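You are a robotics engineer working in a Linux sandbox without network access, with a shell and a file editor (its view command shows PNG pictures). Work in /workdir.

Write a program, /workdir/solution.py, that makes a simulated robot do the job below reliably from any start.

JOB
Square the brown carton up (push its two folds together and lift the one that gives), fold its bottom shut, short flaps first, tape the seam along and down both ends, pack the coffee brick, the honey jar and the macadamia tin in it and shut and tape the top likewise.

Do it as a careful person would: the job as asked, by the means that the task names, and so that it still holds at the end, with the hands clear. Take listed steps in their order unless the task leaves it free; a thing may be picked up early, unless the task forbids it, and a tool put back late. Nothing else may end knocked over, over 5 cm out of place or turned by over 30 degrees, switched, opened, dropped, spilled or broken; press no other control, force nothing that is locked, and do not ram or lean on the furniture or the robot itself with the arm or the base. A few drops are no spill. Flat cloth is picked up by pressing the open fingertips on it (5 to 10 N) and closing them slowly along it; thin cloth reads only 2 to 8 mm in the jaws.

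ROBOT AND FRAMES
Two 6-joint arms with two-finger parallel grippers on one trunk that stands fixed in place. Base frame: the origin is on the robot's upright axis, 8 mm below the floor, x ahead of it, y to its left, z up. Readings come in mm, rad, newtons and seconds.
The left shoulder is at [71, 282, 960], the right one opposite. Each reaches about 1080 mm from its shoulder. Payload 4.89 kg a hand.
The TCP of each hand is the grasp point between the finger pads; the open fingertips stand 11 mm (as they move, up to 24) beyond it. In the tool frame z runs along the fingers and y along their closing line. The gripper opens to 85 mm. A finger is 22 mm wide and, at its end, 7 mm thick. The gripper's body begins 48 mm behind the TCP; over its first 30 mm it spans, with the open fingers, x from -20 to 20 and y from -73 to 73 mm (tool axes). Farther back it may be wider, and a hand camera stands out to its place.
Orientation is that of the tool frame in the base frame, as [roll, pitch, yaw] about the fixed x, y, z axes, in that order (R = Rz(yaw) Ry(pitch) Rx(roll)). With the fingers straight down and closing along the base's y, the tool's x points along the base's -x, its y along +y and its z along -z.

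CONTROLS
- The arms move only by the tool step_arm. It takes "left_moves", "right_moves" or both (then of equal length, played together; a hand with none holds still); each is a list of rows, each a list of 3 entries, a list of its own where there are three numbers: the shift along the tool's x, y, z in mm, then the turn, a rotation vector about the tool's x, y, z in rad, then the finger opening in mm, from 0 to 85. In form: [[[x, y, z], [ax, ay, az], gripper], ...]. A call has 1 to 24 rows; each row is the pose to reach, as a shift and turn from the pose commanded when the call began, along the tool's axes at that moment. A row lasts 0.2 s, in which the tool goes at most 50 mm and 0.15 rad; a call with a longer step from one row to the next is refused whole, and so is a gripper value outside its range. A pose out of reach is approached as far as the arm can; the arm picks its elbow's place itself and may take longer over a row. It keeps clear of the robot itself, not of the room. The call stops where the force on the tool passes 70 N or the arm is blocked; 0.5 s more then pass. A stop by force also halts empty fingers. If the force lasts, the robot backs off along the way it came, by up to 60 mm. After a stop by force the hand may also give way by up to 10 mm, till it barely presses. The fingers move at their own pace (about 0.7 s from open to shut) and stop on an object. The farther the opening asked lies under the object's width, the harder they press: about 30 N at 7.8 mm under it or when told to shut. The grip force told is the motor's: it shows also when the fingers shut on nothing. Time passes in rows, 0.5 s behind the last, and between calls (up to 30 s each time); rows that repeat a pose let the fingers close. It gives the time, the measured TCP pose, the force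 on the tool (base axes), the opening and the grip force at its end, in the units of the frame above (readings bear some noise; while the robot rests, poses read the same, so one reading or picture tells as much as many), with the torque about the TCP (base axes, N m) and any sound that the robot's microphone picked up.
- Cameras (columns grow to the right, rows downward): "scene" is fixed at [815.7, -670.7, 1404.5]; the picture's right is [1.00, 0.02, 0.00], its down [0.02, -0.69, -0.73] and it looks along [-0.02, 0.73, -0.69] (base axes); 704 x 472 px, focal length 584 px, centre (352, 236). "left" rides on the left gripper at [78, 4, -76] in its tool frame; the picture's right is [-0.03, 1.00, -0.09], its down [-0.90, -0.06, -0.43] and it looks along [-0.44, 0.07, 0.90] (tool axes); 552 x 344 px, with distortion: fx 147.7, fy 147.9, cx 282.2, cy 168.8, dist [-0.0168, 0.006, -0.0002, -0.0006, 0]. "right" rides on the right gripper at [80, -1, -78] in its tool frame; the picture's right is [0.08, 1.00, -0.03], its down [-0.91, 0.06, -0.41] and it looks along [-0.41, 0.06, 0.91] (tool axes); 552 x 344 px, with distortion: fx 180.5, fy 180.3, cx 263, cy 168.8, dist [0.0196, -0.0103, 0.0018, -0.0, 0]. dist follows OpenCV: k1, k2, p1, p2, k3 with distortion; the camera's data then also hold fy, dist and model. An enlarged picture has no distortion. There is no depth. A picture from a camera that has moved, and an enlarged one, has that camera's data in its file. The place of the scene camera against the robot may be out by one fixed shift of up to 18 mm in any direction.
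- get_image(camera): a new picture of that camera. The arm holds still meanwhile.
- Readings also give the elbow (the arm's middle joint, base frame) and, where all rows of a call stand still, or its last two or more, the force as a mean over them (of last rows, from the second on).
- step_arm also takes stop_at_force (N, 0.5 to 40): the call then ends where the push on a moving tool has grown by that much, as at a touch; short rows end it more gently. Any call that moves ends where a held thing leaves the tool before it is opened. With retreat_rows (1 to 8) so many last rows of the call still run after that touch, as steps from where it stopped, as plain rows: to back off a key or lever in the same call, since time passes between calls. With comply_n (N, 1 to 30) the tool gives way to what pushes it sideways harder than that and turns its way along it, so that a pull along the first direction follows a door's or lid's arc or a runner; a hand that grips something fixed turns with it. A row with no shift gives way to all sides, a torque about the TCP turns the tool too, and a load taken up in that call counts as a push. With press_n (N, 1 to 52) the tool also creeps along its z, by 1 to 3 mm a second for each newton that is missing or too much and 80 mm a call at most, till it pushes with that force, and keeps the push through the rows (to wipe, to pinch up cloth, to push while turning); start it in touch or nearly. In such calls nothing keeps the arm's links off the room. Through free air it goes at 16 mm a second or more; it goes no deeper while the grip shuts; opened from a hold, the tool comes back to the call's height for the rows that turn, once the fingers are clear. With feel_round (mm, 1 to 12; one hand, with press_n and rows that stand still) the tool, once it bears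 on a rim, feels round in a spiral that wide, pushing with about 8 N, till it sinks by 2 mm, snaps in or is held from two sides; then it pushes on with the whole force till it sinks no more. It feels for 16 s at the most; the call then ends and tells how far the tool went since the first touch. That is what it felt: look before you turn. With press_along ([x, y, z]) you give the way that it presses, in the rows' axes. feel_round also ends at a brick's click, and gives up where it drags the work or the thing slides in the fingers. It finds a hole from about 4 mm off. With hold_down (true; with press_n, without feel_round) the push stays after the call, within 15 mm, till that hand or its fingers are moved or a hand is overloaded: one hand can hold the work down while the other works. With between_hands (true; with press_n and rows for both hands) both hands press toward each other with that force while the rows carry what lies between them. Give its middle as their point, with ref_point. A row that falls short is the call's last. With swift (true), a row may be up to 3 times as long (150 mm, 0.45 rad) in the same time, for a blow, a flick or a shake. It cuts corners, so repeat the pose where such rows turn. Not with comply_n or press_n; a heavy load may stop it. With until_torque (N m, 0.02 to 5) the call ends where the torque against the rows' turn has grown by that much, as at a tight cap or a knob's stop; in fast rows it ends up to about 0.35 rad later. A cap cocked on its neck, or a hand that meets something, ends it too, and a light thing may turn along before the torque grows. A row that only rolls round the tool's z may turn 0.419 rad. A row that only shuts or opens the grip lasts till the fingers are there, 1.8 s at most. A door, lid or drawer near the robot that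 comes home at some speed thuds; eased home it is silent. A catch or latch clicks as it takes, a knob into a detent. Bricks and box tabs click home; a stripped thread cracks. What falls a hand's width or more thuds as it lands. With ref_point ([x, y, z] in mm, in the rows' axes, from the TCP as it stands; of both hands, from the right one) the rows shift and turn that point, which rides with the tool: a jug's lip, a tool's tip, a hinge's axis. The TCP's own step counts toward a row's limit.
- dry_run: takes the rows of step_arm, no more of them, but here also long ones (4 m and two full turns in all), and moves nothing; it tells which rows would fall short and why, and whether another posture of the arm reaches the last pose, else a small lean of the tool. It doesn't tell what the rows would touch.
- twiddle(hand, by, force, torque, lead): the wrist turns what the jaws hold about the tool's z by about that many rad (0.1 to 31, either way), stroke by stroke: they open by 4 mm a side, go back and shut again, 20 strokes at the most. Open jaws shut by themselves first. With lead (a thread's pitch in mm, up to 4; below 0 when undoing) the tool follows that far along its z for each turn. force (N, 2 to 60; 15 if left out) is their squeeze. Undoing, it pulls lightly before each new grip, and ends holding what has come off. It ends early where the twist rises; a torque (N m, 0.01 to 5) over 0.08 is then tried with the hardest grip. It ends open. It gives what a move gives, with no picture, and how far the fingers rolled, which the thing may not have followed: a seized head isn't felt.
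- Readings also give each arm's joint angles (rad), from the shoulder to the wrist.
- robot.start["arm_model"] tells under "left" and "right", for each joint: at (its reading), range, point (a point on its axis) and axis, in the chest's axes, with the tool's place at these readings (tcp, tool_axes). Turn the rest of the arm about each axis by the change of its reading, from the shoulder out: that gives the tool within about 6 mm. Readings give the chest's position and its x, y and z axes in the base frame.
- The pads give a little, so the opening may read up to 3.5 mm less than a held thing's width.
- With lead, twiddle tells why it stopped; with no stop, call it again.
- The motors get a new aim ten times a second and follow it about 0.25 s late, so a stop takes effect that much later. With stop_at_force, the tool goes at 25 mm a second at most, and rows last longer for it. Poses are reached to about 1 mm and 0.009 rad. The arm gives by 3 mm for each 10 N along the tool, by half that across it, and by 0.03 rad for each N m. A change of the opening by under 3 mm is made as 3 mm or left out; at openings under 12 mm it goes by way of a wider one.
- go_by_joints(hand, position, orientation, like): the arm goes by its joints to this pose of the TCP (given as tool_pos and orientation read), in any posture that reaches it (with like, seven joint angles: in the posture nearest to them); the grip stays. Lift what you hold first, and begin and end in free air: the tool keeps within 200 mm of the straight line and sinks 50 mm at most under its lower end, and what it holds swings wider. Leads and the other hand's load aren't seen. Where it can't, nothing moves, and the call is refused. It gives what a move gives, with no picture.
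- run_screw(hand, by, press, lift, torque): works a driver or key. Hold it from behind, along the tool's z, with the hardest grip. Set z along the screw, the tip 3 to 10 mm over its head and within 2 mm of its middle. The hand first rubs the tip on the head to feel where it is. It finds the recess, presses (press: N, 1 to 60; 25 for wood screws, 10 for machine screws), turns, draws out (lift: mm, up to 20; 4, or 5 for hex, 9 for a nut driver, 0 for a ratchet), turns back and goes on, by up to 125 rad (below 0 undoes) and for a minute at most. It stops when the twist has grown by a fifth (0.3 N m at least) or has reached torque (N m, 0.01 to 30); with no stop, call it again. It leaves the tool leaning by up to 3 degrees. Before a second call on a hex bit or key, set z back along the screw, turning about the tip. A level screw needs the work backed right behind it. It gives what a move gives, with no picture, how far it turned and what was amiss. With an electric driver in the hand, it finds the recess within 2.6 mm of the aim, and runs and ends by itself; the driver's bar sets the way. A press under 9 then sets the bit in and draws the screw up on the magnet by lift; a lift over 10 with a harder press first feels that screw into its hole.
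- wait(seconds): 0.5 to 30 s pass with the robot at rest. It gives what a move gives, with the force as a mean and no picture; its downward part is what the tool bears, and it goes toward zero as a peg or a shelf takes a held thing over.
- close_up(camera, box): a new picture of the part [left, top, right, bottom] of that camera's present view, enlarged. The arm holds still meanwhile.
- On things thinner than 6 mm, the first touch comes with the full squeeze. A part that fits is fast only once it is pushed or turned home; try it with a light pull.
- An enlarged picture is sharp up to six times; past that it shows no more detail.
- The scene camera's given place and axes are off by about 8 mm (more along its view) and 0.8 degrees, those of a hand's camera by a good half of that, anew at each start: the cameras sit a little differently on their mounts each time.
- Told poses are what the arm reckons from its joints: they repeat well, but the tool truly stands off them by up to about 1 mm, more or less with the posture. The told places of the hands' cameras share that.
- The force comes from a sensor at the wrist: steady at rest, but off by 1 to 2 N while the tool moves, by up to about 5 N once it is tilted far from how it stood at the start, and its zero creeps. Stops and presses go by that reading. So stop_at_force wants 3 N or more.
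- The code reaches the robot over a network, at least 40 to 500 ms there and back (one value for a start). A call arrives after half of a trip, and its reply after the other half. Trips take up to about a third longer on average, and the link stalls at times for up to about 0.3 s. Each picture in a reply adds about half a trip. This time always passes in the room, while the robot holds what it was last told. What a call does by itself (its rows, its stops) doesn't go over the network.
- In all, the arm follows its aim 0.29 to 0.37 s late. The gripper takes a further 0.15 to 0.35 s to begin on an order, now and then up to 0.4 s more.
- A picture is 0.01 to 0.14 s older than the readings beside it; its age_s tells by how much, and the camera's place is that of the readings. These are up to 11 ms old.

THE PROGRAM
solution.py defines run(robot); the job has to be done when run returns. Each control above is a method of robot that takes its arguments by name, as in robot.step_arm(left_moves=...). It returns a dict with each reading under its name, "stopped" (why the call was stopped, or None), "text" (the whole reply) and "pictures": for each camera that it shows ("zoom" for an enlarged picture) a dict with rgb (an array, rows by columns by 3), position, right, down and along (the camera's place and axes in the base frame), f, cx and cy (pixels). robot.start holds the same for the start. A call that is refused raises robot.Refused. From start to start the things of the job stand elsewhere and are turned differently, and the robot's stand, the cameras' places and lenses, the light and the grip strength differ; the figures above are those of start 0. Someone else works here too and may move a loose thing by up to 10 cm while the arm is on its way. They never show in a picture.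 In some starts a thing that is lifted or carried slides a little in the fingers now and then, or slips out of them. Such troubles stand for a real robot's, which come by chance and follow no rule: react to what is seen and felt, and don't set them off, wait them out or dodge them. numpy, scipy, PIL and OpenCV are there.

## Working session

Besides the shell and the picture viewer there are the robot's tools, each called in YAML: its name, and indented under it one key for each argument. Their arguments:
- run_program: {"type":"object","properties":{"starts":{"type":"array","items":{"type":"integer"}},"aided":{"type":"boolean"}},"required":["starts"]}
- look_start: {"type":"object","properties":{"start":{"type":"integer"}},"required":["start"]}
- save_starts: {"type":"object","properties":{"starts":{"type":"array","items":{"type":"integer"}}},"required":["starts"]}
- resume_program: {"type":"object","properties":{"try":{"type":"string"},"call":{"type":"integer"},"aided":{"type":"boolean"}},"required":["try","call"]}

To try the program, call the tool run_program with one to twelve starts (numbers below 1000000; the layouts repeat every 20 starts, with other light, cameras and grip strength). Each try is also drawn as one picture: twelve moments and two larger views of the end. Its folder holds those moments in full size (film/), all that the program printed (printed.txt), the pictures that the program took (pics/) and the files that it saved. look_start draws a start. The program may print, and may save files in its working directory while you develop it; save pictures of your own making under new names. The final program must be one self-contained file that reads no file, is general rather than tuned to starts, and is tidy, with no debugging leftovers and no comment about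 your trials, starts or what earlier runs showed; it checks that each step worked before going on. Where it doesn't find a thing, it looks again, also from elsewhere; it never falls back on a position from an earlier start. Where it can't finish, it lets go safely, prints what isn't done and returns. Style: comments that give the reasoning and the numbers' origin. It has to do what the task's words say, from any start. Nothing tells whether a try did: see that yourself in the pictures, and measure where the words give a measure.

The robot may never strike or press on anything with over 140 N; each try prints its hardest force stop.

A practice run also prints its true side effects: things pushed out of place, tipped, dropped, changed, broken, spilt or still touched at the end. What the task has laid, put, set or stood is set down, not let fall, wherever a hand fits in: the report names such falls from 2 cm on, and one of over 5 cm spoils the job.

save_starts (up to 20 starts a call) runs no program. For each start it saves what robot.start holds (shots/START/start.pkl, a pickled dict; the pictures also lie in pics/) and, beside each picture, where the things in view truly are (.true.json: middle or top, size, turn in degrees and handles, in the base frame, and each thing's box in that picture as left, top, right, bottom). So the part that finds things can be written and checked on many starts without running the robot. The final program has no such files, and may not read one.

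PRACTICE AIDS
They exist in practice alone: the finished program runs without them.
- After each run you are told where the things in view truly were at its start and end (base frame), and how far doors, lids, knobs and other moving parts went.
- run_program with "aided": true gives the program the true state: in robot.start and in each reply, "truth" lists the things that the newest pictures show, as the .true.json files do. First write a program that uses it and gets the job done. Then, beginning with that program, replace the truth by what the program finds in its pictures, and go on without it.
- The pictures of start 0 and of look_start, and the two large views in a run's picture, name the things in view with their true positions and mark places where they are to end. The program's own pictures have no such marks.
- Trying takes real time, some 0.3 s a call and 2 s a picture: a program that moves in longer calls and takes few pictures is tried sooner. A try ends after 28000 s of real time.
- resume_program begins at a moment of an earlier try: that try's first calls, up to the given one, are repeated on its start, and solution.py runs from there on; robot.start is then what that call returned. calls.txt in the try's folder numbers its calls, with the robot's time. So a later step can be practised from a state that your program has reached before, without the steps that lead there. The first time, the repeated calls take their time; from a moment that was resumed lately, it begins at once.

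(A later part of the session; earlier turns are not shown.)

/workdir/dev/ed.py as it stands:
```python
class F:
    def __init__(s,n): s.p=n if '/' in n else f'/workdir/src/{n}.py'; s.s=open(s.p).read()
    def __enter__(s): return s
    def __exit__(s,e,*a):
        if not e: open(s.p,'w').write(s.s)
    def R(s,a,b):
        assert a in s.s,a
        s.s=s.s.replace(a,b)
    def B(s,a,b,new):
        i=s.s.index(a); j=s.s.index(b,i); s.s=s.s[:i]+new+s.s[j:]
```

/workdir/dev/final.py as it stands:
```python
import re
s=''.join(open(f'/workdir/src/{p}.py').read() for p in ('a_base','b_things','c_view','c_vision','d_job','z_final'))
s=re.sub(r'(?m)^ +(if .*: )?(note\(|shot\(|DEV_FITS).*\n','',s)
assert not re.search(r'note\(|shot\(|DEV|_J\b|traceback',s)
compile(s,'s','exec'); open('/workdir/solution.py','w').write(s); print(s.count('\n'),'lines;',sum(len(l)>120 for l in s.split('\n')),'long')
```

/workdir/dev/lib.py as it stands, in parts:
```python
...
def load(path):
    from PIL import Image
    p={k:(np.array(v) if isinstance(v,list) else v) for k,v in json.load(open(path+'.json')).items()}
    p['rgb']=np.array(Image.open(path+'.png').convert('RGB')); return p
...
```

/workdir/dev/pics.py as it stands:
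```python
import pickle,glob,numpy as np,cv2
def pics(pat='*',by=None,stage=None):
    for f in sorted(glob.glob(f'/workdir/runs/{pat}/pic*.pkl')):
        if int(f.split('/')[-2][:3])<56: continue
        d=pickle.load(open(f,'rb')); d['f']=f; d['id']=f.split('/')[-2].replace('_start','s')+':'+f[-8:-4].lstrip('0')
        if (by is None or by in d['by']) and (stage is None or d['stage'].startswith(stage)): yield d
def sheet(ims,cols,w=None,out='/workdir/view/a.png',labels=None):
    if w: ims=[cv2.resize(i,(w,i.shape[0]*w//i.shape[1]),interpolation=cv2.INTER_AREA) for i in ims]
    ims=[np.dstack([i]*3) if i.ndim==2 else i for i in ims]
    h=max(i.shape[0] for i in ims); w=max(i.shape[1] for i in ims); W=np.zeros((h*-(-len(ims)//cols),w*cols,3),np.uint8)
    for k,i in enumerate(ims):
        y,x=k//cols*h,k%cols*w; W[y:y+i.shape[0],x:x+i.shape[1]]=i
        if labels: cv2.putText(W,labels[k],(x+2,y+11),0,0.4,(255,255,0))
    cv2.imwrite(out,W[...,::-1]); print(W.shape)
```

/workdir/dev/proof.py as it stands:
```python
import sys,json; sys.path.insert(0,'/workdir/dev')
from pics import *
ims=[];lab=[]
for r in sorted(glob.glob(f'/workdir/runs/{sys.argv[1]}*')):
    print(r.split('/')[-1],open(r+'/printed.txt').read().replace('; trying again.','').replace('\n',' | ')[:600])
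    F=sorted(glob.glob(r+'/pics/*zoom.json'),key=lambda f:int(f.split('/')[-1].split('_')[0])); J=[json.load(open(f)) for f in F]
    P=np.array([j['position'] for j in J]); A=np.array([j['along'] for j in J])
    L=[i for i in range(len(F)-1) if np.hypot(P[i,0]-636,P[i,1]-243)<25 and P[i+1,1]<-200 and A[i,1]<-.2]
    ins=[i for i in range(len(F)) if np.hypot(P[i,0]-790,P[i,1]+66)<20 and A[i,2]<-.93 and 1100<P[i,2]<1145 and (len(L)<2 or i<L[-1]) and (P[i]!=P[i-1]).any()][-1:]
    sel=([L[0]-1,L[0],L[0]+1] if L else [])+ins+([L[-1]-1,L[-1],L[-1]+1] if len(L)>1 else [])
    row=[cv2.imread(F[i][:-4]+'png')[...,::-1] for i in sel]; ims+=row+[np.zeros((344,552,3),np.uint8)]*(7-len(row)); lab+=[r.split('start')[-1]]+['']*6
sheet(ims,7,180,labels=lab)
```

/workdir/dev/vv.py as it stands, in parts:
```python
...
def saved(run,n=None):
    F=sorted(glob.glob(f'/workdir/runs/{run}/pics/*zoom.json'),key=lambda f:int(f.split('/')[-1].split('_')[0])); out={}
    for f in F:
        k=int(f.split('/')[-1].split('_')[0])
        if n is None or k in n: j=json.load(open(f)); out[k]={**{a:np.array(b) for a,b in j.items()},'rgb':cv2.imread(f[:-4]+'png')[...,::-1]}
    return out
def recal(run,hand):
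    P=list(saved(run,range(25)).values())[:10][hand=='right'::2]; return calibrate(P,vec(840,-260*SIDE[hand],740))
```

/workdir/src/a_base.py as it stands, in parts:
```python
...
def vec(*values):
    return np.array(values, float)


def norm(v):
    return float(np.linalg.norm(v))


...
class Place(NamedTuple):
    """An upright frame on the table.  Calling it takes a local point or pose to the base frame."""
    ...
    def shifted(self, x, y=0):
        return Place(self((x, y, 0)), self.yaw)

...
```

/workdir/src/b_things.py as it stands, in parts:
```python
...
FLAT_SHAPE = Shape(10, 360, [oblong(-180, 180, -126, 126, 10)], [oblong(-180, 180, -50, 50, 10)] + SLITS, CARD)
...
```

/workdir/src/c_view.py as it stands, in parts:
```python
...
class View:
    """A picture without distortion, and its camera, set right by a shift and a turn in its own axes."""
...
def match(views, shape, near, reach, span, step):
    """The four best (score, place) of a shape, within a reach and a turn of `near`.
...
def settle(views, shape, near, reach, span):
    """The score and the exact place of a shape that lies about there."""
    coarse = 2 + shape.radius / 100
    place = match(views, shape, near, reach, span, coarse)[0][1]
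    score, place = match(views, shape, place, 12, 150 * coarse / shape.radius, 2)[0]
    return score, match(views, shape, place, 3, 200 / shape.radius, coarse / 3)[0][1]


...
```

```bash
cd /workdir && PYTHONPATH=dev python3 - <<'E'
from ed import F
with F('c_view') as f:
    f.R('''    return score, match(views, shape, place, 3, 200 / shape.radius, coarse / 3)[0][1]
''','''    fine, place = match(views, shape, place, 3, 200 / shape.radius, coarse / 3)[0]
    # A round lid may have the table's own colour; then only the finest step shows its thin rim.
    return (score if shape.period else max(score, fine)), place
''')
with F('c_vision') as f: f.R('0.28, 0.48','0.28, 0.46')
E
python3 - <<'E'
exec(open('dev/vv.py').read())
D={}
for f in glob.glob('runs/06[2-6]*/seen.pkl'):
    for s in pickle.load(open(f,'rb')):
        if s['what'] not in('jar','tin','brick') and s['sc']: D.setdefault(s['what'],[]).append((max(map(max,s['sc'])),f.split('start')[1][:2].strip('/')))
for k,v in D.items(): print(k,len(v),sorted(v)[:5],np.median([a for a,_ in v]))
P=saved('077_start116'); K=[k for k in P if P[k]['position'][2]<1020 and k>20][:12]; K=K[::2]
sheet([P[k]['rgb'] for k in K],3,330,labels=[f"{k} {P[k]['position'].round()}" for k in K])
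E
```

```text
flat 69 [(0.25, '19'), (0.28, '10'), (0.31, '11'), (0.32, '10'), (0.33, '10')] 0.43
gun 112 [(0.75, '19'), (0.75, '19'), (0.75, '19'), (0.76, '19'), (0.76, '3')] 0.81
box157 68 [(0.27, '19'), (0.28, '19'), (0.29, '10'), (0.29, '10'), (0.29, '19')] 0.41
box251 52 [(0.31, '19'), (0.31, '19'), (0.32, '19'), (0.33, '12'), (0.33, '12')] 0.44
box180 34 [(0.44, '19'), (0.45, '19'), (0.48, '10'), (0.49, '10'), (0.52, '12')] 0.59
box177 168 [(0.31, '19'), (0.31, '19'), (0.32, '19'), (0.33, '19'), (0.33, '19')] 0.47
box106 14 [(0.42, '19'), (0.48, '12'), (0.5, '23'), (0.51, '10'), (0.55, '17')] 0.605
(414, 990, 3)
```

View /workdir/view/a.png

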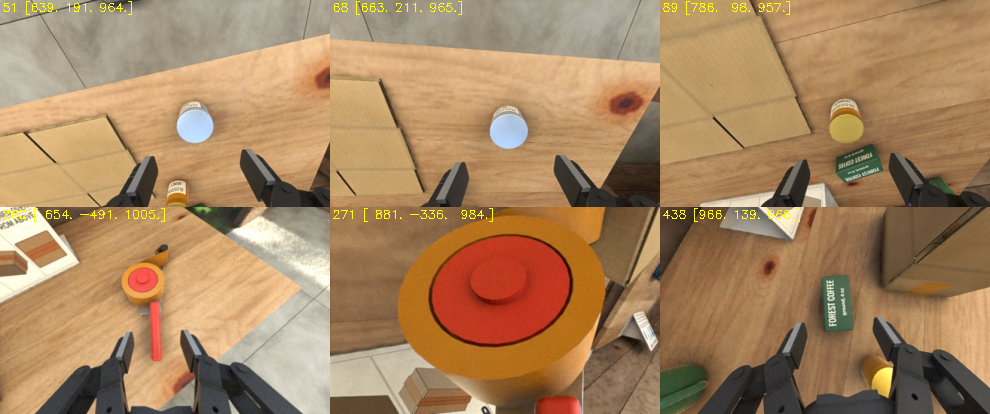

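```bash
cd /workdir && python3 - <<'E'
exec(open('dev/vv.py').read())
for run,z,(x,y,yaw) in (('070_start110',741,(850,-193,-142)),('070_start111',732,(839,-120,-87)),('070_start112',745,(750,-235,-99)),('077_start119',731,(738,-194,-92))):
    P=saved(run); c,l=recal(run,'right'); T=Place(vec(x,y,z),yaw).shifted(75); out=[]
    for k in list(P)[10:20]:
        if P[k]['position'][2]<z+395 and P[k]['position'][1]<0:
            v=View(P[k],c); s,p=settle([v],FLAT_SHAPE,T,30,20); out.append((k,round(float(s),2),round(float(match([v],FLAT_SHAPE,p,3,1,1.4)[0][0]),2),round(norm(p.o-T.o))))
    print(run,out[:5])
E
python3 dev/proof.py 077 | cut -c1-60 | tail -1
```

```text
070_start110 [(20, 0.43, 0.44, 1), (22, 0.44, 0.45, 1), (27, 0.43, 0.43, 2), (28, 0.44, 0.44, 2)]
070_start111 [(20, 0.37, 0.36, 3), (21, 0.4, 0.39, 3), (22, 0.42, 0.4, 3), (23, 0.4, 0.38, 2), (24, 0.42, 0.4, 3)]
070_start112 [(20, 0.46, 0.45, 0), (21, 0.46, 0.45, 0), (27, 0.43, 0.41, 1), (28, 0.43, 0.41, 1)]
077_start119 [(20, 0.41, 0.42, 1), (21, 0.42, 0.42, 1), (27, 0.36, 0.36, 2), (28, 0.37, 0.35, 3), (29, 0.35, 0.34, 2)]
(1130, 1260, 3)
```

View /workdir/view/a.png

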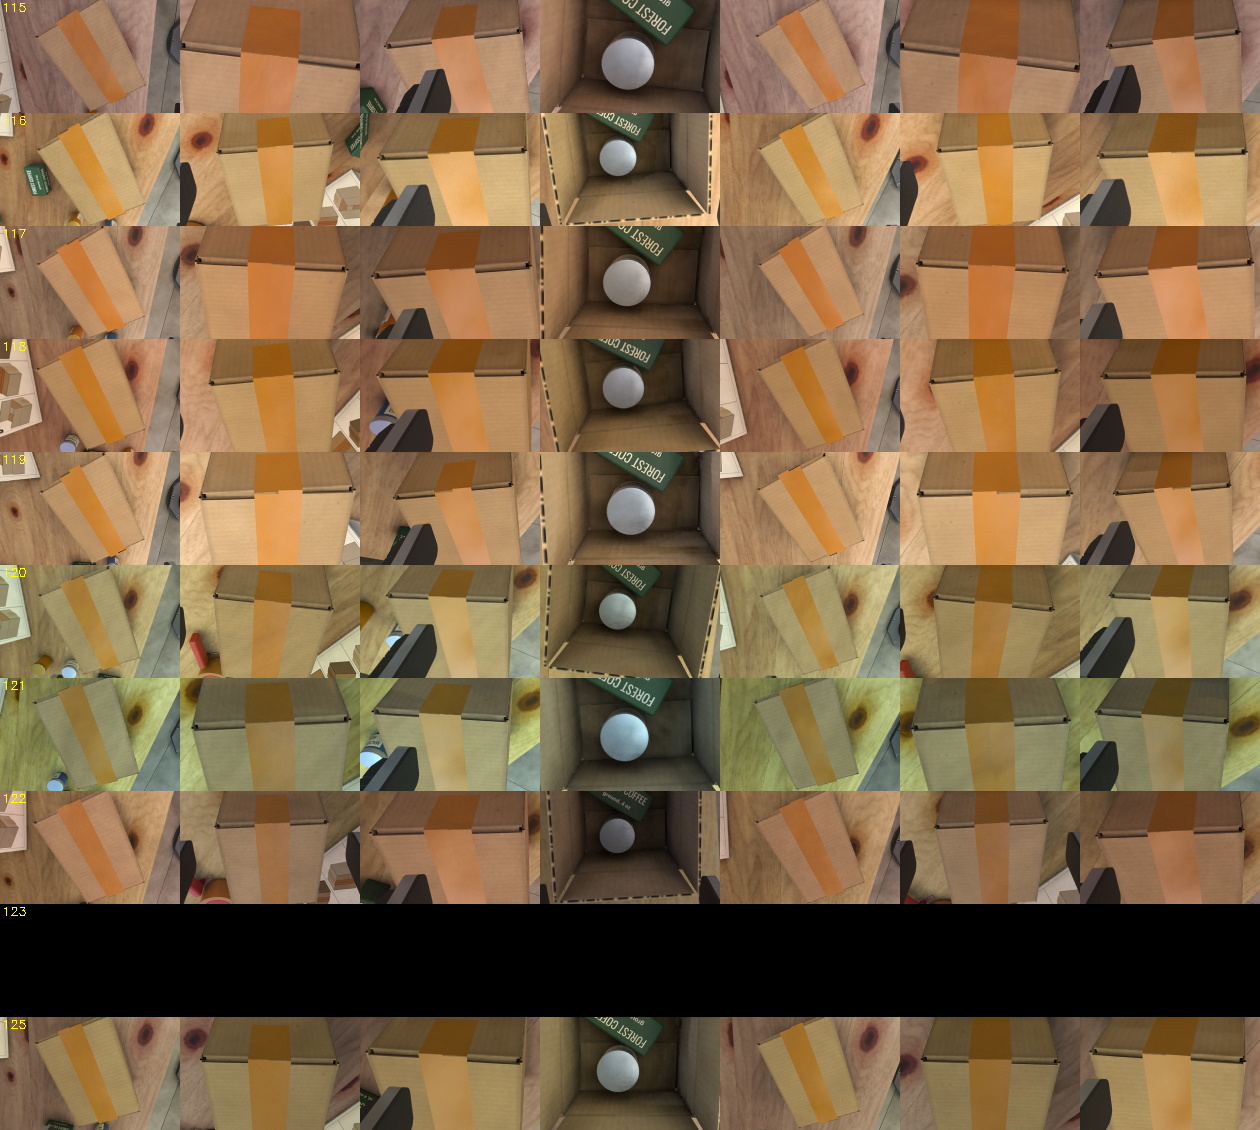

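```bash
cd /workdir && python3 dev/final.py; cp solution.py old/final_078.py; cp -r src old/src_078
```

```text
1677 lines; 0 long
```

run_program:
  starts: [143,127,129,124,126,128,130,131,132,133]

```text
start 143: the program ran to its end; ended at 1690 s after 775 calls; force stops 0; side effects: none; picture: runs/078_start143/film.png
truly, at the start (base frame, mm): brown carton middle [818.0, -220.0, 735.0], turned -81.0 degrees; coffee brick middle [1037.0, 107.0, 758.0], turned 65.0 degrees; brown carton inside top [774.0, -227.0, 812.0], turned -81.0 degrees; honey jar middle [850.0, 18.0, 766.0], turned 121.0 degrees; macadamia tin middle [850.0, 164.0, 762.0], turned -151.0 degrees; brown carton back bottom flap middle [755.0, -382.0, 744.0], turned to 0.0 degrees (shut 90.0, open 0.0); brown carton right bottom flap middle [763.0, -411.0, 738.0], turned to -0.0 degrees (shut 90.0, open 0.0); brown carton back wall middle [842.0, -368.0, 744.0], turned to 178.0 degrees (shut 90.0, open 0.0); brown carton front bottom flap middle [731.0, -234.0, 735.0], turned to 0.0 degrees (shut 90.0, open 0.0); brown carton right wall middle [847.0, -398.0, 738.0], turned to 2.0 degrees (shut 90.0, open 0.0); brown carton left bottom flap middle [730.0, -204.0, 742.0], turned to 0.0 degrees (shut 90.0, open 0.0); brown carton left wall middle [814.0, -190.0, 742.0], turned to 2.0 degrees (shut 90.0, open 0.0); brown carton back top flap middle [930.0, -354.0, 744.0], turned to 0.0 degrees (shut 90.0, open 0.0); red tape gun middle [834.0, -585.0, 762.0], turned 0.0 degrees; brown carton right top flap middle [931.0, -384.0, 738.0], turned to -0.0 degrees (shut 90.0, open 0.0); brown carton front top flap middle [906.0, -206.0, 735.0], turned to 0.0 degrees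 (shut 90.0, open 0.0)
truly, at the end (base frame, mm): brown carton middle [880.0, 17.0, 786.0], turned -57.0 degrees; coffee brick middle [820.0, -21.0, 766.0], turned 0.0 degrees; honey jar middle [841.0, -83.0, 774.0], turned 51.0 degrees; macadamia tin middle [790.0, 37.0, 770.0], turned -44.0 degrees; brown carton left top flap middle [776.0, 33.0, 833.0], turned to 90.0 degrees (shut 90.0, open 0.0); brown carton left wall middle [756.0, 66.0, 786.0], turned to 91.0 degrees (shut 90.0, open 0.0); red tape gun middle [836.0, -585.0, 762.0], turned 0.0 degrees; brown carton front top flap middle [848.0, -4.0, 836.0], turned to 90.3 degrees (shut 90.0, open 0.0); brown carton back top flap middle [781.0, -44.0, 836.0], turned to 90.3 degrees (shut 90.0, open 0.0); brown carton left bottom flap middle [776.0, 33.0, 739.0], turned to 89.7 degrees (shut 90.0, open 0.0); brown carton right top flap middle [852.0, -81.0, 833.0], turned to 90.0 degrees (shut 90.0, open 0.0); brown carton back wall middle [749.0, -65.0, 786.0], turned to 89.0 degrees (shut 90.0, open 0.0); brown carton front bottom flap middle [848.0, -4.0, 735.0], turned to 90.0 degrees (shut 90.0, open 0.0)
truly, parts that move: brown carton back bottom flap turns from 90 (shut) to 0 (open) degrees: 0 at the start, -0.2 to 90.3 on the way, 90 at the end; brown carton right bottom flap turns from 90 (shut) to 0 (open) degrees: -0 at the start, -0 to 90.5 on the way, 89.7 at the end; brown carton back wall turns from 90 (shut) to 0 (open) degrees: 178 at the start, 45 to 178 on the way, 89 at the end; brown carton front bottom flap turns from 90 (shut) to 0 (open) degrees: 0 at the start, 0 to 90.3 on the way, 90 at the end; brown carton right wall turns from 90 (shut) to 0 (open) degrees: 2 at the start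, 2 to 135 on the way, 91 at the end; brown carton left bottom flap turns from 90 (shut) to 0 (open) degrees: 0 at the start, 0 to 90.8 on the way, 89.7 at the end; brown carton left wall turns from 90 (shut) to 0 (open) degrees: 2 at the start, 2 to 135 on the way, 91 at the end; brown carton back top flap turns from 90 (shut) to 0 (open) degrees: 0 at the start, -0.1 to 90.3 on the way, 90.3 at the end
pack_good: the left hand is empty; trying again.
tape: the right hand is empty; trying again.
The carton is packed, shut and taped.

start 127: the program ran to its end; ended at 1070 s after 598 calls; force stops 0; side effects: none; picture: runs/078_start127/film.png
truly, at the start (base frame, mm): brown carton middle [813.0, -268.0, 736.0], turned -81.0 degrees; coffee brick middle [913.0, 44.0, 760.0], turned 34.0 degrees; brown carton inside top [769.0, -275.0, 813.0], turned -81.0 degrees; honey jar middle [696.0, -78.0, 768.0], turned 5.0 degrees; macadamia tin middle [770.0, 51.0, 764.0], turned 33.0 degrees; brown carton back bottom flap middle [749.0, -430.0, 745.0], turned to 0.0 degrees (shut 90.0, open 0.0); brown carton front bottom flap middle [726.0, -282.0, 736.0], turned to 0.0 degrees (shut 90.0, open 0.0); brown carton left bottom flap middle [725.0, -251.0, 743.0], turned to 0.0 degrees (shut 90.0, open 0.0); brown carton back wall middle [837.0, -416.0, 745.0], turned to 178.0 degrees (shut 90.0, open 0.0); brown carton left wall middle [809.0, -238.0, 743.0], turned to 2.0 degrees (shut 90.0, open 0.0)
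truly, at the end (base frame, mm): brown carton middle [879.0, 15.0, 787.0], turned -57.0 degrees; coffee brick middle [820.0, -22.0, 767.0], turned 1.0 degrees; brown carton inside top [815.0, -27.0, 742.0], turned -57.0 degrees; honey jar middle [841.0, -82.0, 775.0], turned -50.0 degrees; macadamia tin middle [790.0, 38.0, 771.0], turned 140.0 degrees; brown carton left top flap middle [775.0, 32.0, 834.0], turned to 90.0 degrees (shut 90.0, open 0.0); brown carton left wall middle [755.0, 64.0, 787.0], turned to 91.6 degrees (shut 90.0, open 0.0); brown carton front top flap middle [847.0, -6.0, 837.0], turned to 90.3 degrees (shut 90.0, open 0.0); red tape gun middle [812.0, -675.0, 764.0], turned 38.0 degrees; brown carton back top flap middle [780.0, -44.0, 837.0], turned to 90.3 degrees (shut 90.0, open 0.0); brown carton left bottom flap middle [775.0, 32.0, 740.0], turned to 89.7 degrees (shut 90.0, open 0.0); brown carton right top flap middle [852.0, -82.0, 834.0], turned to 90.0 degrees (shut 90.0, open 0.0); brown carton back wall middle [748.0, -65.0, 787.0], turned to 88.4 degrees (shut 90.0, open 0.0); brown carton front bottom flap middle [847.0, -6.0, 736.0], turned to 90.0 degrees (shut 90.0, open 0.0)
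truly, parts that move: brown carton back bottom flap turns from 90 (shut) to 0 (open) degrees: 0 at the start, 0 to 90.3 on the way, 90 at the end; brown carton front bottom flap turns from 90 (shut) to 0 (open) degrees: 0 at the start, 0 to 90.3 on the way, 90 at the end; brown carton left bottom flap turns from 90 (shut) to 0 (open) degrees: 0 at the start, 0 to 91 on the way, 89.7 at the end; brown carton back wall turns from 90 (shut) to 0 (open) degrees: 178 at the start, 45 to 178 on the way, 88.4 at the end; brown carton left wall turns from 90 (shut) to 0 (open) degrees: 2 at the start, 2 to 135 on the way, 91.6 at the end; brown carton left top flap turns from 90 (shut) to 0 (open) degrees: 0 at the start, 0 to 90 on the way, 90 at the end; brown carton front top flap turns from 90 (shut) to 0 (open) degrees: 0 at the start, -0.6 to 90.3 on the way, 90.3 at the end; brown carton back top flap turns from 90 (shut) to 0 (open) degrees: 0 at the start, -0.1 to 90.3 on the way, 90.3 at the end
The carton is packed, shut and taped.

start 129: the program ran to its end; ended at 1060 s after 584 calls; force stops 0; side effects: none; picture: runs/078_start129/film.png
truly, at the start (base frame, mm): coffee brick middle [1003.0, 125.0, 756.0], turned -148.0 degrees; brown carton inside top [792.0, -203.0, 810.0], turned -114.0 degrees; honey jar middle [801.0, -45.0, 764.0], turned 7.0 degrees; macadamia tin middle [802.0, 78.0, 760.0], turned 44.0 degrees; brown carton back bottom flap middle [690.0, -321.0, 742.0], turned to 0.0 degrees (shut 90.0, open 0.0); brown carton right bottom flap middle [681.0, -351.0, 735.0], turned to -0.0 degrees (shut 90.0, open 0.0); brown carton back wall middle [771.0, -358.0, 742.0], turned to 178.0 degrees (shut 90.0,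 open 0.0); brown carton front bottom flap middle [752.0, -185.0, 733.0], turned to 0.0 degrees (shut 90.0, open 0.0); brown carton left bottom flap middle [768.0, -159.0, 739.0], turned to 0.0 degrees (shut 90.0, open 0.0); brown carton left wall middle [845.0, -194.0, 739.0], turned to 2.0 degrees (shut 90.0, open 0.0); brown carton back top flap middle [852.0, -394.0, 742.0], turned to 0.0 degrees (shut 90.0, open 0.0); brown carton right top flap middle [836.0, -420.0, 735.0], turned to -0.0 degrees (shut 90.0, open 0.0)
truly, at the end (base frame, mm): brown carton middle [877.0, 17.0, 783.0], turned -56.0 degrees; coffee brick middle [818.0, -22.0, 763.0], turned -178.0 degrees; brown carton inside top [813.0, -26.0, 739.0], turned -56.0 degrees; honey jar middle [840.0, -82.0, 771.0], turned -49.0 degrees; macadamia tin middle [788.0, 33.0, 767.0], turned 153.0 degrees; brown carton left top flap middle [773.0, 32.0, 830.0], turned to 90.0 degrees (shut 90.0, open 0.0); brown carton left wall middle [753.0, 64.0, 783.0], turned to 90.8 degrees (shut 90.0, open 0.0); brown carton front top flap middle [845.0, -4.0, 834.0], turned to 90.3 degrees (shut 90.0, open 0.0); brown carton back top flap middle [779.0, -45.0, 834.0], turned to 90.3 degrees (shut 90.0, open 0.0); red tape gun middle [895.0, -652.0, 760.0], turned 16.0 degrees; brown carton left bottom flap middle [773.0, 32.0, 737.0], turned to 89.7 degrees (shut 90.0, open 0.0); brown carton right top flap middle [851.0, -82.0, 830.0], turned to 90.0 degrees (shut 90.0, open 0.0); brown carton back wall middle [747.0, -67.0, 783.0], turned to 89.2 degrees (shut 90.0, open 0.0); brown carton front bottom flap middle [845.0, -4.0, 733.0], turned to 90.0 degrees (shut 90.0, open 0.0)
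truly, parts that move: brown carton back bottom flap turns from 90 (shut) to 0 (open) degrees: 0 at the start, 0 to 90.3 on the way, 90 at the end; brown carton right bottom flap turns from 90 (shut) to 0 (open) degrees: -0 at the start, -0 to 90 on the way, 89.7 at the end; brown carton back wall turns from 90 (shut) to 0 (open) degrees: 178 at the start, 45.1 to 178 on the way, 89.2 at the end; brown carton front bottom flap turns from 90 (shut) to 0 (open) degrees: 0 at the start, 0 to 90.3 on the way, 90 at the end; brown carton left bottom flap turns from 90 (shut) to 0 (open) degrees: 0 at the start, 0 to 90 on the way, 89.7 at the end; brown carton left wall turns from 90 (shut) to 0 (open) degrees: 2 at the start, 2 to 134.9 on the way, 90.8 at the end; brown carton back top flap turns from 90 (shut) to 0 (open) degrees: 0 at the start, -0.1 to 90.3 on the way, 90.3 at the end; brown carton right top flap turns from 90 (shut) to 0 (open) degrees: -0 at the start, -0 to 91 on the way, 90 at the end
put_aside: the left hand is empty; trying again.
The carton is packed, shut and taped.

start 124: the program ran to its end; ended at 1048 s after 578 calls; force stops 0; side effects: none; picture: runs/078_start124/film.png
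truly, at the start (base frame, mm): coffee brick middle [953.0, 181.0, 769.0], turned 170.0 degrees; brown carton inside top [811.0, -25.0, 823.0], turned -99.0 degrees; honey jar middle [748.0, 138.0, 777.0], turned 25.0 degrees; macadamia tin middle [861.0, 304.0, 773.0], turned -116.0 degrees; brown carton back bottom flap middle [744.0, -166.0, 755.0], turned to 0.0 degrees (shut 90.0, open 0.0); brown carton right bottom flap middle [744.0, -196.0, 749.0], turned to -0.0 degrees (shut 90.0, open 0.0); brown carton front bottom flap middle [767.0, -18.0, 746.0], turned to 0.0 degrees (shut 90.0, open 0.0); brown carton left bottom flap middle [776.0, 11.0, 753.0], turned to 0.0 degrees (shut 90.0, open 0.0); brown carton back wall middle [832.0, -180.0, 755.0], turned to 178.0 degrees (shut 90.0, open 0.0); brown carton right wall middle [827.0, -210.0, 749.0], turned to 2.0 degrees (shut 90.0, open 0.0); brown carton left wall middle [860.0, -2.0, 753.0], turned to 2.0 degrees (shut 90.0, open 0.0)
truly, at the end (base frame, mm): brown carton middle [878.0, 19.0, 797.0], turned -56.0 degrees; coffee brick middle [820.0, -19.0, 777.0], turned -178.0 degrees; brown carton inside top [814.0, -23.0, 752.0], turned -56.0 degrees; honey jar middle [841.0, -78.0, 785.0], turned -47.0 degrees; macadamia tin middle [791.0, 36.0, 781.0], turned -24.0 degrees; brown carton left top flap middle [776.0, 34.0, 844.0], turned to 90.0 degrees (shut 90.0, open 0.0); red tape gun middle [878.0, -396.0, 773.0], turned -33.0 degrees; brown carton left wall middle [755.0, 66.0, 797.0], turned to 89.9 degrees (shut 90.0, open 0.0); brown carton front top flap middle [846.0, -2.0, 847.0], turned to 90.3 degrees (shut 90.0, open 0.0); brown carton back top flap middle [782.0, -45.0,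 847.0], turned to 90.3 degrees (shut 90.0, open 0.0); brown carton left bottom flap middle [776.0, 34.0, 750.0], turned to 89.7 degrees (shut 90.0, open 0.0); brown carton right top flap middle [852.0, -81.0, 844.0], turned to 90.0 degrees (shut 90.0, open 0.0); brown carton back wall middle [750.0, -66.0, 797.0], turned to 90.1 degrees (shut 90.0, open 0.0); brown carton front bottom flap middle [846.0, -2.0, 746.0], turned to 90.0 degrees (shut 90.0, open 0.0)
truly, parts that move: brown carton back bottom flap turns from 90 (shut) to 0 (open) degrees: 0 at the start, -0.1 to 90.3 on the way, 90 at the end; brown carton right bottom flap turns from 90 (shut) to 0 (open) degrees: -0 at the start, -0 to 90.8 on the way, 89.7 at the end; brown carton front bottom flap turns from 90 (shut) to 0 (open) degrees: 0 at the start, 0 to 90.3 on the way, 90 at the end; brown carton left bottom flap turns from 90 (shut) to 0 (open) degrees: 0 at the start, 0 to 90.1 on the way, 89.7 at the end; brown carton back wall turns from 90 (shut) to 0 (open) degrees: 178 at the start, 45 to 178 on the way, 90.1 at the end; brown carton right wall turns from 90 (shut) to 0 (open) degrees: 2 at the start, 2 to 135 on the way, 89.9 at the end; brown carton left wall turns from 90 (shut) to 0 (open) degrees: 2 at the start, 2 to 135 on the way, 89.9 at the end; brown carton right top flap turns from 90 (shut) to 0 (open) degrees: -0 at the start, -0 to 91.1 on the way, 90 at the end
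The carton is packed, shut and taped.

start 126: the program ran to its end; ended at 1259 s after 587 calls; force stops 0; side effects: none; picture: runs/078_start126/film.png
truly, at the start (base frame, mm): coffee brick middle [839.0, -97.0, 755.0], turned -164.0 degrees; brown carton inside top [691.0, -218.0, 809.0], turned -106.0 degrees; honey jar middle [672.0, -31.0, 763.0], turned -94.0 degrees; macadamia tin middle [862.0, 93.0, 759.0], turned -62.0 degrees; brown carton right bottom flap middle [602.0, -379.0, 735.0], turned to -0.0 degrees (shut 90.0, open 0.0); brown carton back bottom flap middle [606.0, -350.0, 741.0], turned to 0.0 degrees (shut 90.0, open 0.0); brown carton right wall middle [683.0, -404.0, 735.0], turned to 2.0 degrees (shut 90.0, open 0.0); brown carton back wall middle [692.0, -375.0, 741.0], turned to 178.0 degrees (shut 90.0, open 0.0); brown carton right top flap middle [765.0, -428.0, 735.0], turned to -0.0 degrees (shut 90.0, open 0.0); brown carton back top flap middle [777.0, -400.0, 741.0], turned to 0.0 degrees (shut 90.0, open 0.0); red tape gun middle [725.0, -637.0, 759.0], turned -4.0 degrees; brown carton front bottom flap middle [649.0, -206.0, 732.0], turned to 0.0 degrees (shut 90.0, open 0.0); brown carton left bottom flap middle [661.0, -178.0, 739.0], turned to 0.0 degrees (shut 90.0, open 0.0); brown carton left wall middle [743.0, -202.0, 739.0], turned to 2.0 degrees (shut 90.0, open 0.0); brown carton front top flap middle [819.0, -256.0, 732.0], turned to 0.0 degrees (shut 90.0, open 0.0); brown carton left top flap middle [824.0, -226.0, 739.0], turned to 0.0 degrees (shut 90.0, open 0.0)
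truly, at the end (base frame, mm): brown carton middle [877.0, 18.0, 783.0], turned -56.0 degrees; coffee brick middle [821.0, -21.0, 762.0], turned -179.0 degrees; brown carton inside top [813.0, -24.0, 738.0], turned -56.0 degrees; honey jar middle [841.0, -81.0, 770.0], turned -151.0 degrees; macadamia tin middle [791.0, 38.0, 766.0], turned 45.0 degrees; brown carton left top flap middle [774.0, 33.0, 829.0], turned to 90.0 degrees (shut 90.0, open 0.0); brown carton left wall middle [753.0, 65.0, 783.0], turned to 90.5 degrees (shut 90.0, open 0.0); red tape gun middle [725.0, -637.0, 759.0], turned -5.0 degrees; brown carton front top flap middle [845.0, -3.0, 833.0], turned to 90.3 degrees (shut 90.0, open 0.0); brown carton back top flap middle [780.0, -45.0, 833.0], turned to 90.3 degrees (shut 90.0, open 0.0); brown carton left bottom flap middle [774.0, 33.0, 736.0], turned to 89.7 degrees (shut 90.0, open 0.0); brown carton right top flap middle [851.0, -81.0, 829.0], turned to 90.0 degrees (shut 90.0, open 0.0); brown carton back wall middle [748.0, -66.0, 783.0], turned to 89.5 degrees (shut 90.0, open 0.0); brown carton front bottom flap middle [845.0, -3.0, 732.0], turned to 90.0 degrees (shut 90.0, open 0.0)
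truly, parts that move: brown carton right bottom flap turns from 90 (shut) to 0 (open) degrees: -0 at the start, -0 to 90 on the way, 89.7 at the end; brown carton back bottom flap turns from 90 (shut) to 0 (open) degrees: 0 at the start, -0.4 to 90.3 on the way, 90 at the end; brown carton right wall turns from 90 (shut) to 0 (open) degrees: 2 at the start, 2 to 135 on the way, 90.5 at the end; brown carton back wall turns from 90 (shut) to 0 (open) degrees: 178 at the start, 45 to 178 on the way, 89.5 at the end; brown carton right top flap turns from 90 (shut) to 0 (open) degrees: -0 at the start, -0 to 90.6 on the way, 90 at the end; brown carton back top flap turns from 90 (shut) to 0 (open) degrees: 0 at the start, 0 to 90.3 on the way, 90.3 at the end; brown carton front bottom flap turns from 90 (shut) to 0 (open) degrees: 0 at the start, 0 to 90.3 on the way, 90 at the end; brown carton left bottom flap turns from 90 (shut) to 0 (open) degrees: 0 at the start, 0 to 90 on the way, 89.7 at the end
put_aside: the left hand is empty; trying again.
The carton is packed, shut and taped.

start 128: the program ran to its end; ended at 1014 s after 578 calls; force stops 0; side effects: none; picture: runs/078_start128/film.png
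truly, at the start (base frame, mm): brown carton middle [754.0, -182.0, 749.0], turned -92.0 degrees; coffee brick middle [840.0, 14.0, 772.0], turned -58.0 degrees; brown carton inside top [709.0, -181.0, 825.0], turned -92.0 degrees; honey jar middle [685.0, 43.0, 780.0], turned 38.0 degrees; macadamia tin middle [739.0, 168.0, 776.0], turned -112.0 degrees; brown carton back bottom flap middle [659.0, -329.0, 758.0], turned to 0.0 degrees (shut 90.0, open 0.0); brown carton back wall middle [748.0, -332.0, 758.0], turned to 178.0 degrees (shut 90.0, open 0.0); red tape gun middle [746.0, -559.0, 776.0], turned -46.0 degrees; brown carton back top flap middle [837.0, -336.0, 758.0], turned to 0.0 degrees (shut 90.0, open 0.0); brown carton front bottom flap middle [665.0, -179.0, 749.0], turned to 0.0 degrees (shut 90.0, open 0.0); brown carton left bottom flap middle [670.0, -149.0, 755.0], turned to 0.0 degrees (shut 90.0, open 0.0); brown carton left wall middle [755.0, -152.0, 755.0], turned to 2.0 degrees (shut 90.0, open 0.0); brown carton front top flap middle [843.0, -186.0, 749.0], turned to 0.0 degrees (shut 90.0, open 0.0); brown carton left top flap middle [840.0, -156.0, 755.0], turned to 0.0 degrees (shut 90.0, open 0.0)
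truly, at the end (base frame, mm): brown carton middle [877.0, 17.0, 799.0], turned -56.0 degrees; coffee brick middle [823.0, -23.0, 779.0], turned 2.0 degrees; honey jar middle [842.0, -83.0, 787.0], turned -33.0 degrees; macadamia tin middle [791.0, 37.0, 783.0], turned -5.0 degrees; red tape gun middle [745.0, -561.0, 776.0], turned -46.0 degrees; brown carton left top flap middle [775.0, 32.0, 846.0], turned to 90.0 degrees (shut 90.0, open 0.0); brown carton left wall middle [754.0, 64.0, 799.0], turned to 89.8 degrees (shut 90.0, open 0.0); brown carton front top flap middle [845.0, -4.0, 850.0], turned to 90.3 degrees (shut 90.0, open 0.0); brown carton back top flap middle [781.0, -47.0, 850.0], turned to 90.3 degrees (shut 90.0, open 0.0); brown carton left bottom flap middle [775.0, 32.0, 752.0], turned to 89.7 degrees (shut 90.0, open 0.0); brown carton right top flap middle [851.0, -83.0, 846.0], turned to 90.0 degrees (shut 90.0, open 0.0); brown carton back wall middle [749.0, -68.0, 799.0], turned to 90.2 degrees (shut 90.0, open 0.0); brown carton front bottom flap middle [845.0, -4.0, 749.0], turned to 90.0 degrees (shut 90.0, open 0.0)
truly, parts that move: brown carton back bottom flap turns from 90 (shut) to 0 (open) degrees: 0 at the start, 0 to 90.3 on the way, 90 at the end; brown carton back wall turns from 90 (shut) to 0 (open) degrees: 178 at the start, 45 to 178 on the way, 90.2 at the end; brown carton back top flap turns from 90 (shut) to 0 (open) degrees: 0 at the start, -0.1 to 90.3 on the way, 90.3 at the end; brown carton front bottom flap turns from 90 (shut) to 0 (open) degrees: 0 at the start, 0 to 90.3 on the way, 90 at the end; brown carton left bottom flap turns from 90 (shut) to 0 (open) degrees: 0 at the start, 0 to 90 on the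 way, 89.7 at the end; brown carton left wall turns from 90 (shut) to 0 (open) degrees: 2 at the start, 2 to 135 on the way, 89.8 at the end; brown carton front top flap turns from 90 (shut) to 0 (open) degrees: 0 at the start, -0.6 to 90.3 on the way, 90.3 at the end; brown carton left top flap turns from 90 (shut) to 0 (open) degrees: 0 at the start, 0 to 90.6 on the way, 90 at the end
The carton is packed, shut and taped.

start 130: the program ran to its end; ended at 1077 s after 571 calls; force stops 0; side effects: none; picture: runs/078_start130/film.png
truly, at the start (base frame, mm): coffee brick middle [763.0, 131.0, 766.0], turned 23.0 degrees; brown carton inside top [823.0, -157.0, 819.0], turned -142.0 degrees; honey jar middle [832.0, 236.0, 774.0], turned -178.0 degrees; macadamia tin middle [715.0, -101.0, 770.0], turned -47.0 degrees; brown carton right bottom flap middle [657.0, -237.0, 745.0], turned to -0.0 degrees (shut 90.0, open 0.0); brown carton back bottom flap middle [678.0, -215.0, 752.0], turned to 0.0 degrees (shut 90.0, open 0.0); brown carton right wall middle [709.0, -304.0, 745.0], turned to 2.0 degrees (shut 90.0, open 0.0); brown carton back wall middle [733.0, -285.0, 752.0], turned to 178.0 degrees (shut 90.0, open 0.0); brown carton right top flap middle [762.0, -371.0, 745.0], turned to -0.0 degrees (shut 90.0, open 0.0); brown carton back top flap middle [788.0, -355.0, 752.0], turned to 0.0 degrees (shut 90.0, open 0.0); brown carton front bottom flap middle [796.0, -123.0, 743.0], turned to 0.0 degrees (shut 90.0, open 0.0); brown carton left bottom flap middle [822.0, -107.0, 749.0], turned to 0.0 degrees (shut 90.0, open 0.0); brown carton left wall middle [874.0, -174.0, 749.0], turned to 2.0 degrees (shut 90.0, open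 0.0)
truly, at the end (base frame, mm): brown carton middle [877.0, 17.0, 793.0], turned -56.0 degrees; coffee brick middle [820.0, -22.0, 773.0], turned 1.0 degrees; brown carton inside top [813.0, -25.0, 749.0], turned -56.0 degrees; honey jar middle [841.0, -82.0, 781.0], turned 96.0 degrees; macadamia tin middle [791.0, 35.0, 777.0], turned 76.0 degrees; brown carton left top flap middle [774.0, 32.0, 840.0], turned to 90.0 degrees (shut 90.0, open 0.0); red tape gun middle [873.0, -503.0, 770.0], turned 29.0 degrees; brown carton left wall middle [753.0, 64.0, 793.0], turned to 90.3 degrees (shut 90.0, open 0.0); brown carton front top flap middle [845.0, -4.0, 844.0], turned to 90.3 degrees (shut 90.0, open 0.0); brown carton back top flap middle [780.0, -46.0, 844.0], turned to 90.3 degrees (shut 90.0, open 0.0); brown carton left bottom flap middle [774.0, 32.0, 746.0], turned to 89.7 degrees (shut 90.0, open 0.0); brown carton right top flap middle [851.0, -82.0, 840.0], turned to 90.0 degrees (shut 90.0, open 0.0); brown carton back wall middle [748.0, -67.0, 793.0], turned to 89.7 degrees (shut 90.0, open 0.0); brown carton front bottom flap middle [845.0, -4.0, 743.0], turned to 90.0 degrees (shut 90.0, open 0.0)
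truly, parts that move: brown carton right bottom flap turns from 90 (shut) to 0 (open) degrees: -0 at the start, -0 to 91.1 on the way, 89.7 at the end; brown carton back bottom flap turns from 90 (shut) to 0 (open) degrees: 0 at the start, 0 to 90.3 on the way, 90 at the end; brown carton right wall turns from 90 (shut) to 0 (open) degrees: 2 at the start, 2 to 135 on the way, 90.3 at the end; brown carton back wall turns from 90 (shut) to 0 (open) degrees: 178 at the start, 45 to 178 on the way, 89.7 at the end; brown carton right top flap turns from 90 (shut) to 0 (open) degrees: -0 at the start, -0 to 91.7 on the way, 90 at the end; brown carton back top flap turns from 90 (shut) to 0 (open) degrees: 0 at the start, -0.1 to 90.3 on the way, 90.3 at the end; brown carton front bottom flap turns from 90 (shut) to 0 (open) degrees: 0 at the start, 0 to 90.3 on the way, 90 at the end; brown carton left bottom flap turns from 90 (shut) to 0 (open) degrees: 0 at the start, 0 to 91.3 on the way, 89.7 at the end
The carton is packed, shut and taped.

start 131: the program ran to its end; ended at 1196 s after 572 calls; force stops 0; side effects: none; picture: runs/078_start131/film.png
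truly, at the start (base frame, mm): brown carton middle [839.0, -120.0, 734.0], turned -87.0 degrees; coffee brick middle [837.0, 145.0, 757.0], turned 69.0 degrees; brown carton inside top [794.0, -123.0, 811.0], turned -87.0 degrees; honey jar middle [736.0, 98.0, 765.0], turned -69.0 degrees; macadamia tin middle [984.0, 182.0, 761.0], turned 29.0 degrees; brown carton back bottom flap middle [758.0, -275.0, 743.0], turned to 0.0 degrees (shut 90.0, open 0.0); brown carton front bottom flap middle [750.0, -125.0, 734.0], turned to 0.0 degrees (shut 90.0, open 0.0); brown carton right bottom flap middle [764.0, -305.0, 737.0], turned to -0.0 degrees (shut 90.0, open 0.0); brown carton left bottom flap middle [753.0, -95.0, 740.0], turned to 0.0 degrees (shut 90.0, open 0.0); brown carton back wall middle [847.0, -270.0, 743.0], turned to 178.0 degrees (shut 90.0, open 0.0); brown carton right wall middle [848.0, -300.0, 737.0], turned to 2.0 degrees (shut 90.0, open 0.0); brown carton left wall middle [837.0, -90.0, 740.0], turned to 2.0 degrees (shut 90.0, open 0.0)
truly, at the end (base frame, mm): brown carton middle [879.0, 16.0, 785.0], turned -57.0 degrees; coffee brick middle [822.0, -23.0, 764.0], turned 1.0 degrees; brown carton inside top [814.0, -27.0, 740.0], turned -57.0 degrees; honey jar middle [843.0, -83.0, 772.0], turned -140.0 degrees; macadamia tin middle [792.0, 35.0, 768.0], turned 135.0 degrees; brown carton left top flap middle [775.0, 31.0, 831.0], turned to 90.0 degrees (shut 90.0, open 0.0); brown carton left wall middle [755.0, 64.0, 785.0], turned to 90.9 degrees (shut 90.0, open 0.0); red tape gun middle [921.0, -537.0, 761.0], turned 17.0 degrees; brown carton front top flap middle [847.0, -5.0, 835.0], turned to 90.3 degrees (shut 90.0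, open 0.0); brown carton back top flap middle [781.0, -46.0, 835.0], turned to 90.3 degrees (shut 90.0, open 0.0); brown carton left bottom flap middle [775.0, 31.0, 738.0], turned to 89.7 degrees (shut 90.0, open 0.0); brown carton right top flap middle [852.0, -83.0, 831.0], turned to 90.0 degrees (shut 90.0, open 0.0); brown carton back wall middle [749.0, -67.0, 785.0], turned to 89.1 degrees (shut 90.0, open 0.0); brown carton front bottom flap middle [847.0, -5.0, 734.0], turned to 90.0 degrees (shut 90.0, open 0.0)
truly, parts that move: brown carton back bottom flap turns from 90 (shut) to 0 (open) degrees: 0 at the start, 0 to 90.3 on the way, 90 at the end; brown carton front bottom flap turns from 90 (shut) to 0 (open) degrees: 0 at the start, 0 to 90.3 on the way, 90 at the end; brown carton right bottom flap turns from 90 (shut) to 0 (open) degrees: -0 at the start, -0 to 90 on the way, 89.7 at the end; brown carton left bottom flap turns from 90 (shut) to 0 (open) degrees: 0 at the start, 0 to 90 on the way, 89.7 at the end; brown carton back wall turns from 90 (shut) to 0 (open) degrees: 178 at the start, 45 to 178 on the way, 89.1 at the end; brown carton right wall turns from 90 (shut) to 0 (open) degrees: 2 at the start, 2 to 135 on the way, 90.9 at the end; brown carton left wall turns from 90 (shut) to 0 (open) degrees: 2 at the start, 2 to 135 on the way, 90.9 at the end; brown carton back top flap turns from 90 (shut) to 0 (open) degrees: 0 at the start, -0.1 to 90.3 on the way, 90.3 at the end
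The carton is packed, shut and taped.

start 132: the program ran to its end; ended at 1008 s after 582 calls; force stops 0; side effects: none; picture: runs/078_start132/film.png
truly, at the start (base frame, mm): brown carton middle [750.0, -235.0, 747.0], turned -99.0 degrees; coffee brick middle [799.0, -57.0, 770.0], turned -178.0 degrees; brown carton inside top [706.0, -227.0, 824.0], turned -99.0 degrees; honey jar middle [754.0, 121.0, 778.0], turned 65.0 degrees; macadamia tin middle [926.0, -14.0, 774.0], turned -179.0 degrees; brown carton back bottom flap middle [638.0, -368.0, 756.0], turned to 0.0 degrees (shut 90.0, open 0.0); brown carton right bottom flap middle [637.0, -398.0, 750.0], turned to -0.0 degrees (shut 90.0, open 0.0); brown carton back wall middle [725.0, -383.0, 756.0], turned to 178.0 degrees (shut 90.0, open 0.0); brown carton right wall middle [720.0, -413.0, 750.0], turned to 2.0 degrees (shut 90.0, open 0.0); brown carton front bottom flap middle [663.0, -220.0, 747.0], turned to 0.0 degrees (shut 90.0, open 0.0); brown carton left bottom flap middle [671.0, -191.0, 753.0], turned to 0.0 degrees (shut 90.0, open 0.0); brown carton back top flap middle [813.0, -397.0, 756.0], turned to 0.0 degrees (shut 90.0, open 0.0); brown carton right top flap middle [804.0, -426.0, 750.0], turned to -0.0 degrees (shut 90.0, open 0.0); brown carton left wall middle [755.0, -205.0, 753.0], turned to 2.0 degrees (shut 90.0, open 0.0); brown carton front top flap middle [838.0, -249.0, 747.0], turned to 0.0 degrees (shut 90.0, open 0.0)
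truly, at the end (base frame, mm): brown carton middle [876.0, 19.0, 798.0], turned -57.0 degrees; coffee brick middle [821.0, -22.0, 777.0], turned -178.0 degrees; honey jar middle [841.0, -80.0, 785.0], turned -6.0 degrees; macadamia tin middle [791.0, 36.0, 781.0], turned -72.0 degrees; brown carton left top flap middle [774.0, 34.0, 844.0], turned to 90.0 degrees (shut 90.0, open 0.0); red tape gun middle [842.0, -597.0, 774.0], turned 53.0 degrees; brown carton left wall middle [753.0, 65.0, 798.0], turned to 89.9 degrees (shut 90.0, open 0.0); brown carton front top flap middle [844.0, -2.0, 848.0], turned to 90.3 degrees (shut 90.0, open 0.0); brown carton back top flap middle [780.0, -45.0, 848.0], turned to 90.3 degrees (shut 90.0, open 0.0); brown carton left bottom flap middle [774.0, 34.0, 751.0], turned to 89.7 degrees (shut 90.0, open 0.0); brown carton right top flap middle [850.0, -81.0, 844.0], turned to 90.0 degrees (shut 90.0, open 0.0); brown carton back wall middle [748.0, -66.0, 798.0], turned to 90.1 degrees (shut 90.0, open 0.0); brown carton front bottom flap middle [844.0, -2.0, 747.0], turned to 90.0 degrees (shut 90.0, open 0.0)
truly, parts that move: brown carton back bottom flap turns from 90 (shut) to 0 (open) degrees: 0 at the start, 0 to 90.3 on the way, 90 at the end; brown carton right bottom flap turns from 90 (shut) to 0 (open) degrees: -0 at the start, -0 to 90.7 on the way, 89.7 at the end; brown carton back wall turns from 90 (shut) to 0 (open) degrees: 178 at the start, 45 to 178 on the way, 90.1 at the end; brown carton right wall turns from 90 (shut) to 0 (open) degrees: 2 at the start, 2 to 135 on the way, 89.9 at the end; brown carton front bottom flap turns from 90 (shut) to 0 (open) degrees: 0 at the start, 0 to 90.3 on the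 way, 90 at the end; brown carton left bottom flap turns from 90 (shut) to 0 (open) degrees: 0 at the start, 0 to 90.6 on the way, 89.7 at the end; brown carton back top flap turns from 90 (shut) to 0 (open) degrees: 0 at the start, 0 to 90.3 on the way, 90.3 at the end; brown carton right top flap turns from 90 (shut) to 0 (open) degrees: -0 at the start, -0 to 90.9 on the way, 90 at the end
The carton is packed, shut and taped.

start 133: the program ran to its end; ended at 1209 s after 577 calls; force stops 0; side effects: none; picture: runs/078_start133/film.png
truly, at the start (base frame, mm): brown carton middle [752.0, -128.0, 735.0], turned -87.0 degrees; coffee brick middle [953.0, 42.0, 759.0], turned -153.0 degrees; brown carton inside top [708.0, -130.0, 812.0], turned -87.0 degrees; honey jar middle [845.0, 182.0, 767.0], turned -132.0 degrees; macadamia tin middle [808.0, 29.0, 763.0], turned -158.0 degrees; brown carton back bottom flap middle [672.0, -282.0, 744.0], turned to 0.0 degrees (shut 90.0, open 0.0); brown carton back wall middle [761.0, -277.0, 744.0], turned to 178.0 degrees (shut 90.0, open 0.0); brown carton back top flap middle [850.0, -272.0, 744.0], turned to 0.0 degrees (shut 90.0, open 0.0); brown carton front bottom flap middle [664.0, -133.0, 735.0], turned to 0.0 degrees (shut 90.0, open 0.0); red tape gun middle [877.0, -599.0, 763.0], turned 21.0 degrees; brown carton left bottom flap middle [666.0, -102.0, 742.0], turned to 0.0 degrees (shut 90.0, open 0.0); brown carton left wall middle [751.0, -98.0, 742.0], turned to 2.0 degrees (shut 90.0, open 0.0); brown carton front top flap middle [841.0, -123.0, 735.0], turned to 0.0 degrees (shut 90.0, open 0.0); brown carton left top flap middle [835.0, -93.0, 742.0], turned to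 0.0 degrees (shut 90.0, open 0.0)
truly, at the end (base frame, mm): brown carton middle [877.0, 18.0, 786.0], turned -57.0 degrees; coffee brick middle [822.0, -23.0, 766.0], turned 1.0 degrees; honey jar middle [840.0, -86.0, 774.0], turned 142.0 degrees; macadamia tin middle [790.0, 34.0, 770.0], turned -50.0 degrees; brown carton left top flap middle [776.0, 32.0, 833.0], turned to 90.0 degrees (shut 90.0, open 0.0); brown carton left wall middle [754.0, 64.0, 786.0], turned to 88.9 degrees (shut 90.0, open 0.0); red tape gun middle [880.0, -600.0, 763.0], turned 20.0 degrees; brown carton front top flap middle [845.0, -3.0, 836.0], turned to 90.3 degrees (shut 90.0, open 0.0); brown carton back top flap middle [782.0, -48.0, 836.0], turned to 90.3 degrees (shut 90.0, open 0.0); brown carton left bottom flap middle [776.0, 32.0, 739.0], turned to 89.7 degrees (shut 90.0, open 0.0); brown carton right top flap middle [850.0, -83.0, 833.0], turned to 90.0 degrees (shut 90.0, open 0.0); brown carton back wall middle [750.0, -69.0, 786.0], turned to 91.1 degrees (shut 90.0, open 0.0); brown carton front bottom flap middle [845.0, -3.0, 735.0], turned to 90.0 degrees (shut 90.0, open 0.0)
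truly, parts that move: brown carton back bottom flap turns from 90 (shut) to 0 (open) degrees: 0 at the start, 0 to 90.3 on the way, 90 at the end; brown carton back wall turns from 90 (shut) to 0 (open) degrees: 178 at the start, 45 to 178 on the way, 91.1 at the end; brown carton back top flap turns from 90 (shut) to 0 (open) degrees: 0 at the start, 0 to 90.3 on the way, 90.3 at the end; brown carton front bottom flap turns from 90 (shut) to 0 (open) degrees: 0 at the start, 0 to 90.3 on the way, 90 at the end; brown carton left bottom flap turns from 90 (shut) to 0 (open) degrees: 0 at the start, 0 to 90.7 on the way, 89.7 at the end; brown carton left wall turns from 90 (shut) to 0 (open) degrees: 2 at the start, 2 to 135 on the way, 88.9 at the end; brown carton front top flap turns from 90 (shut) to 0 (open) degrees: 0 at the start, -0.4 to 90.3 on the way, 90.3 at the end; brown carton left top flap turns from 90 (shut) to 0 (open) degrees: 0 at the start, 0 to 91 on the way, 90 at the end
The carton is packed, shut and taped.
```

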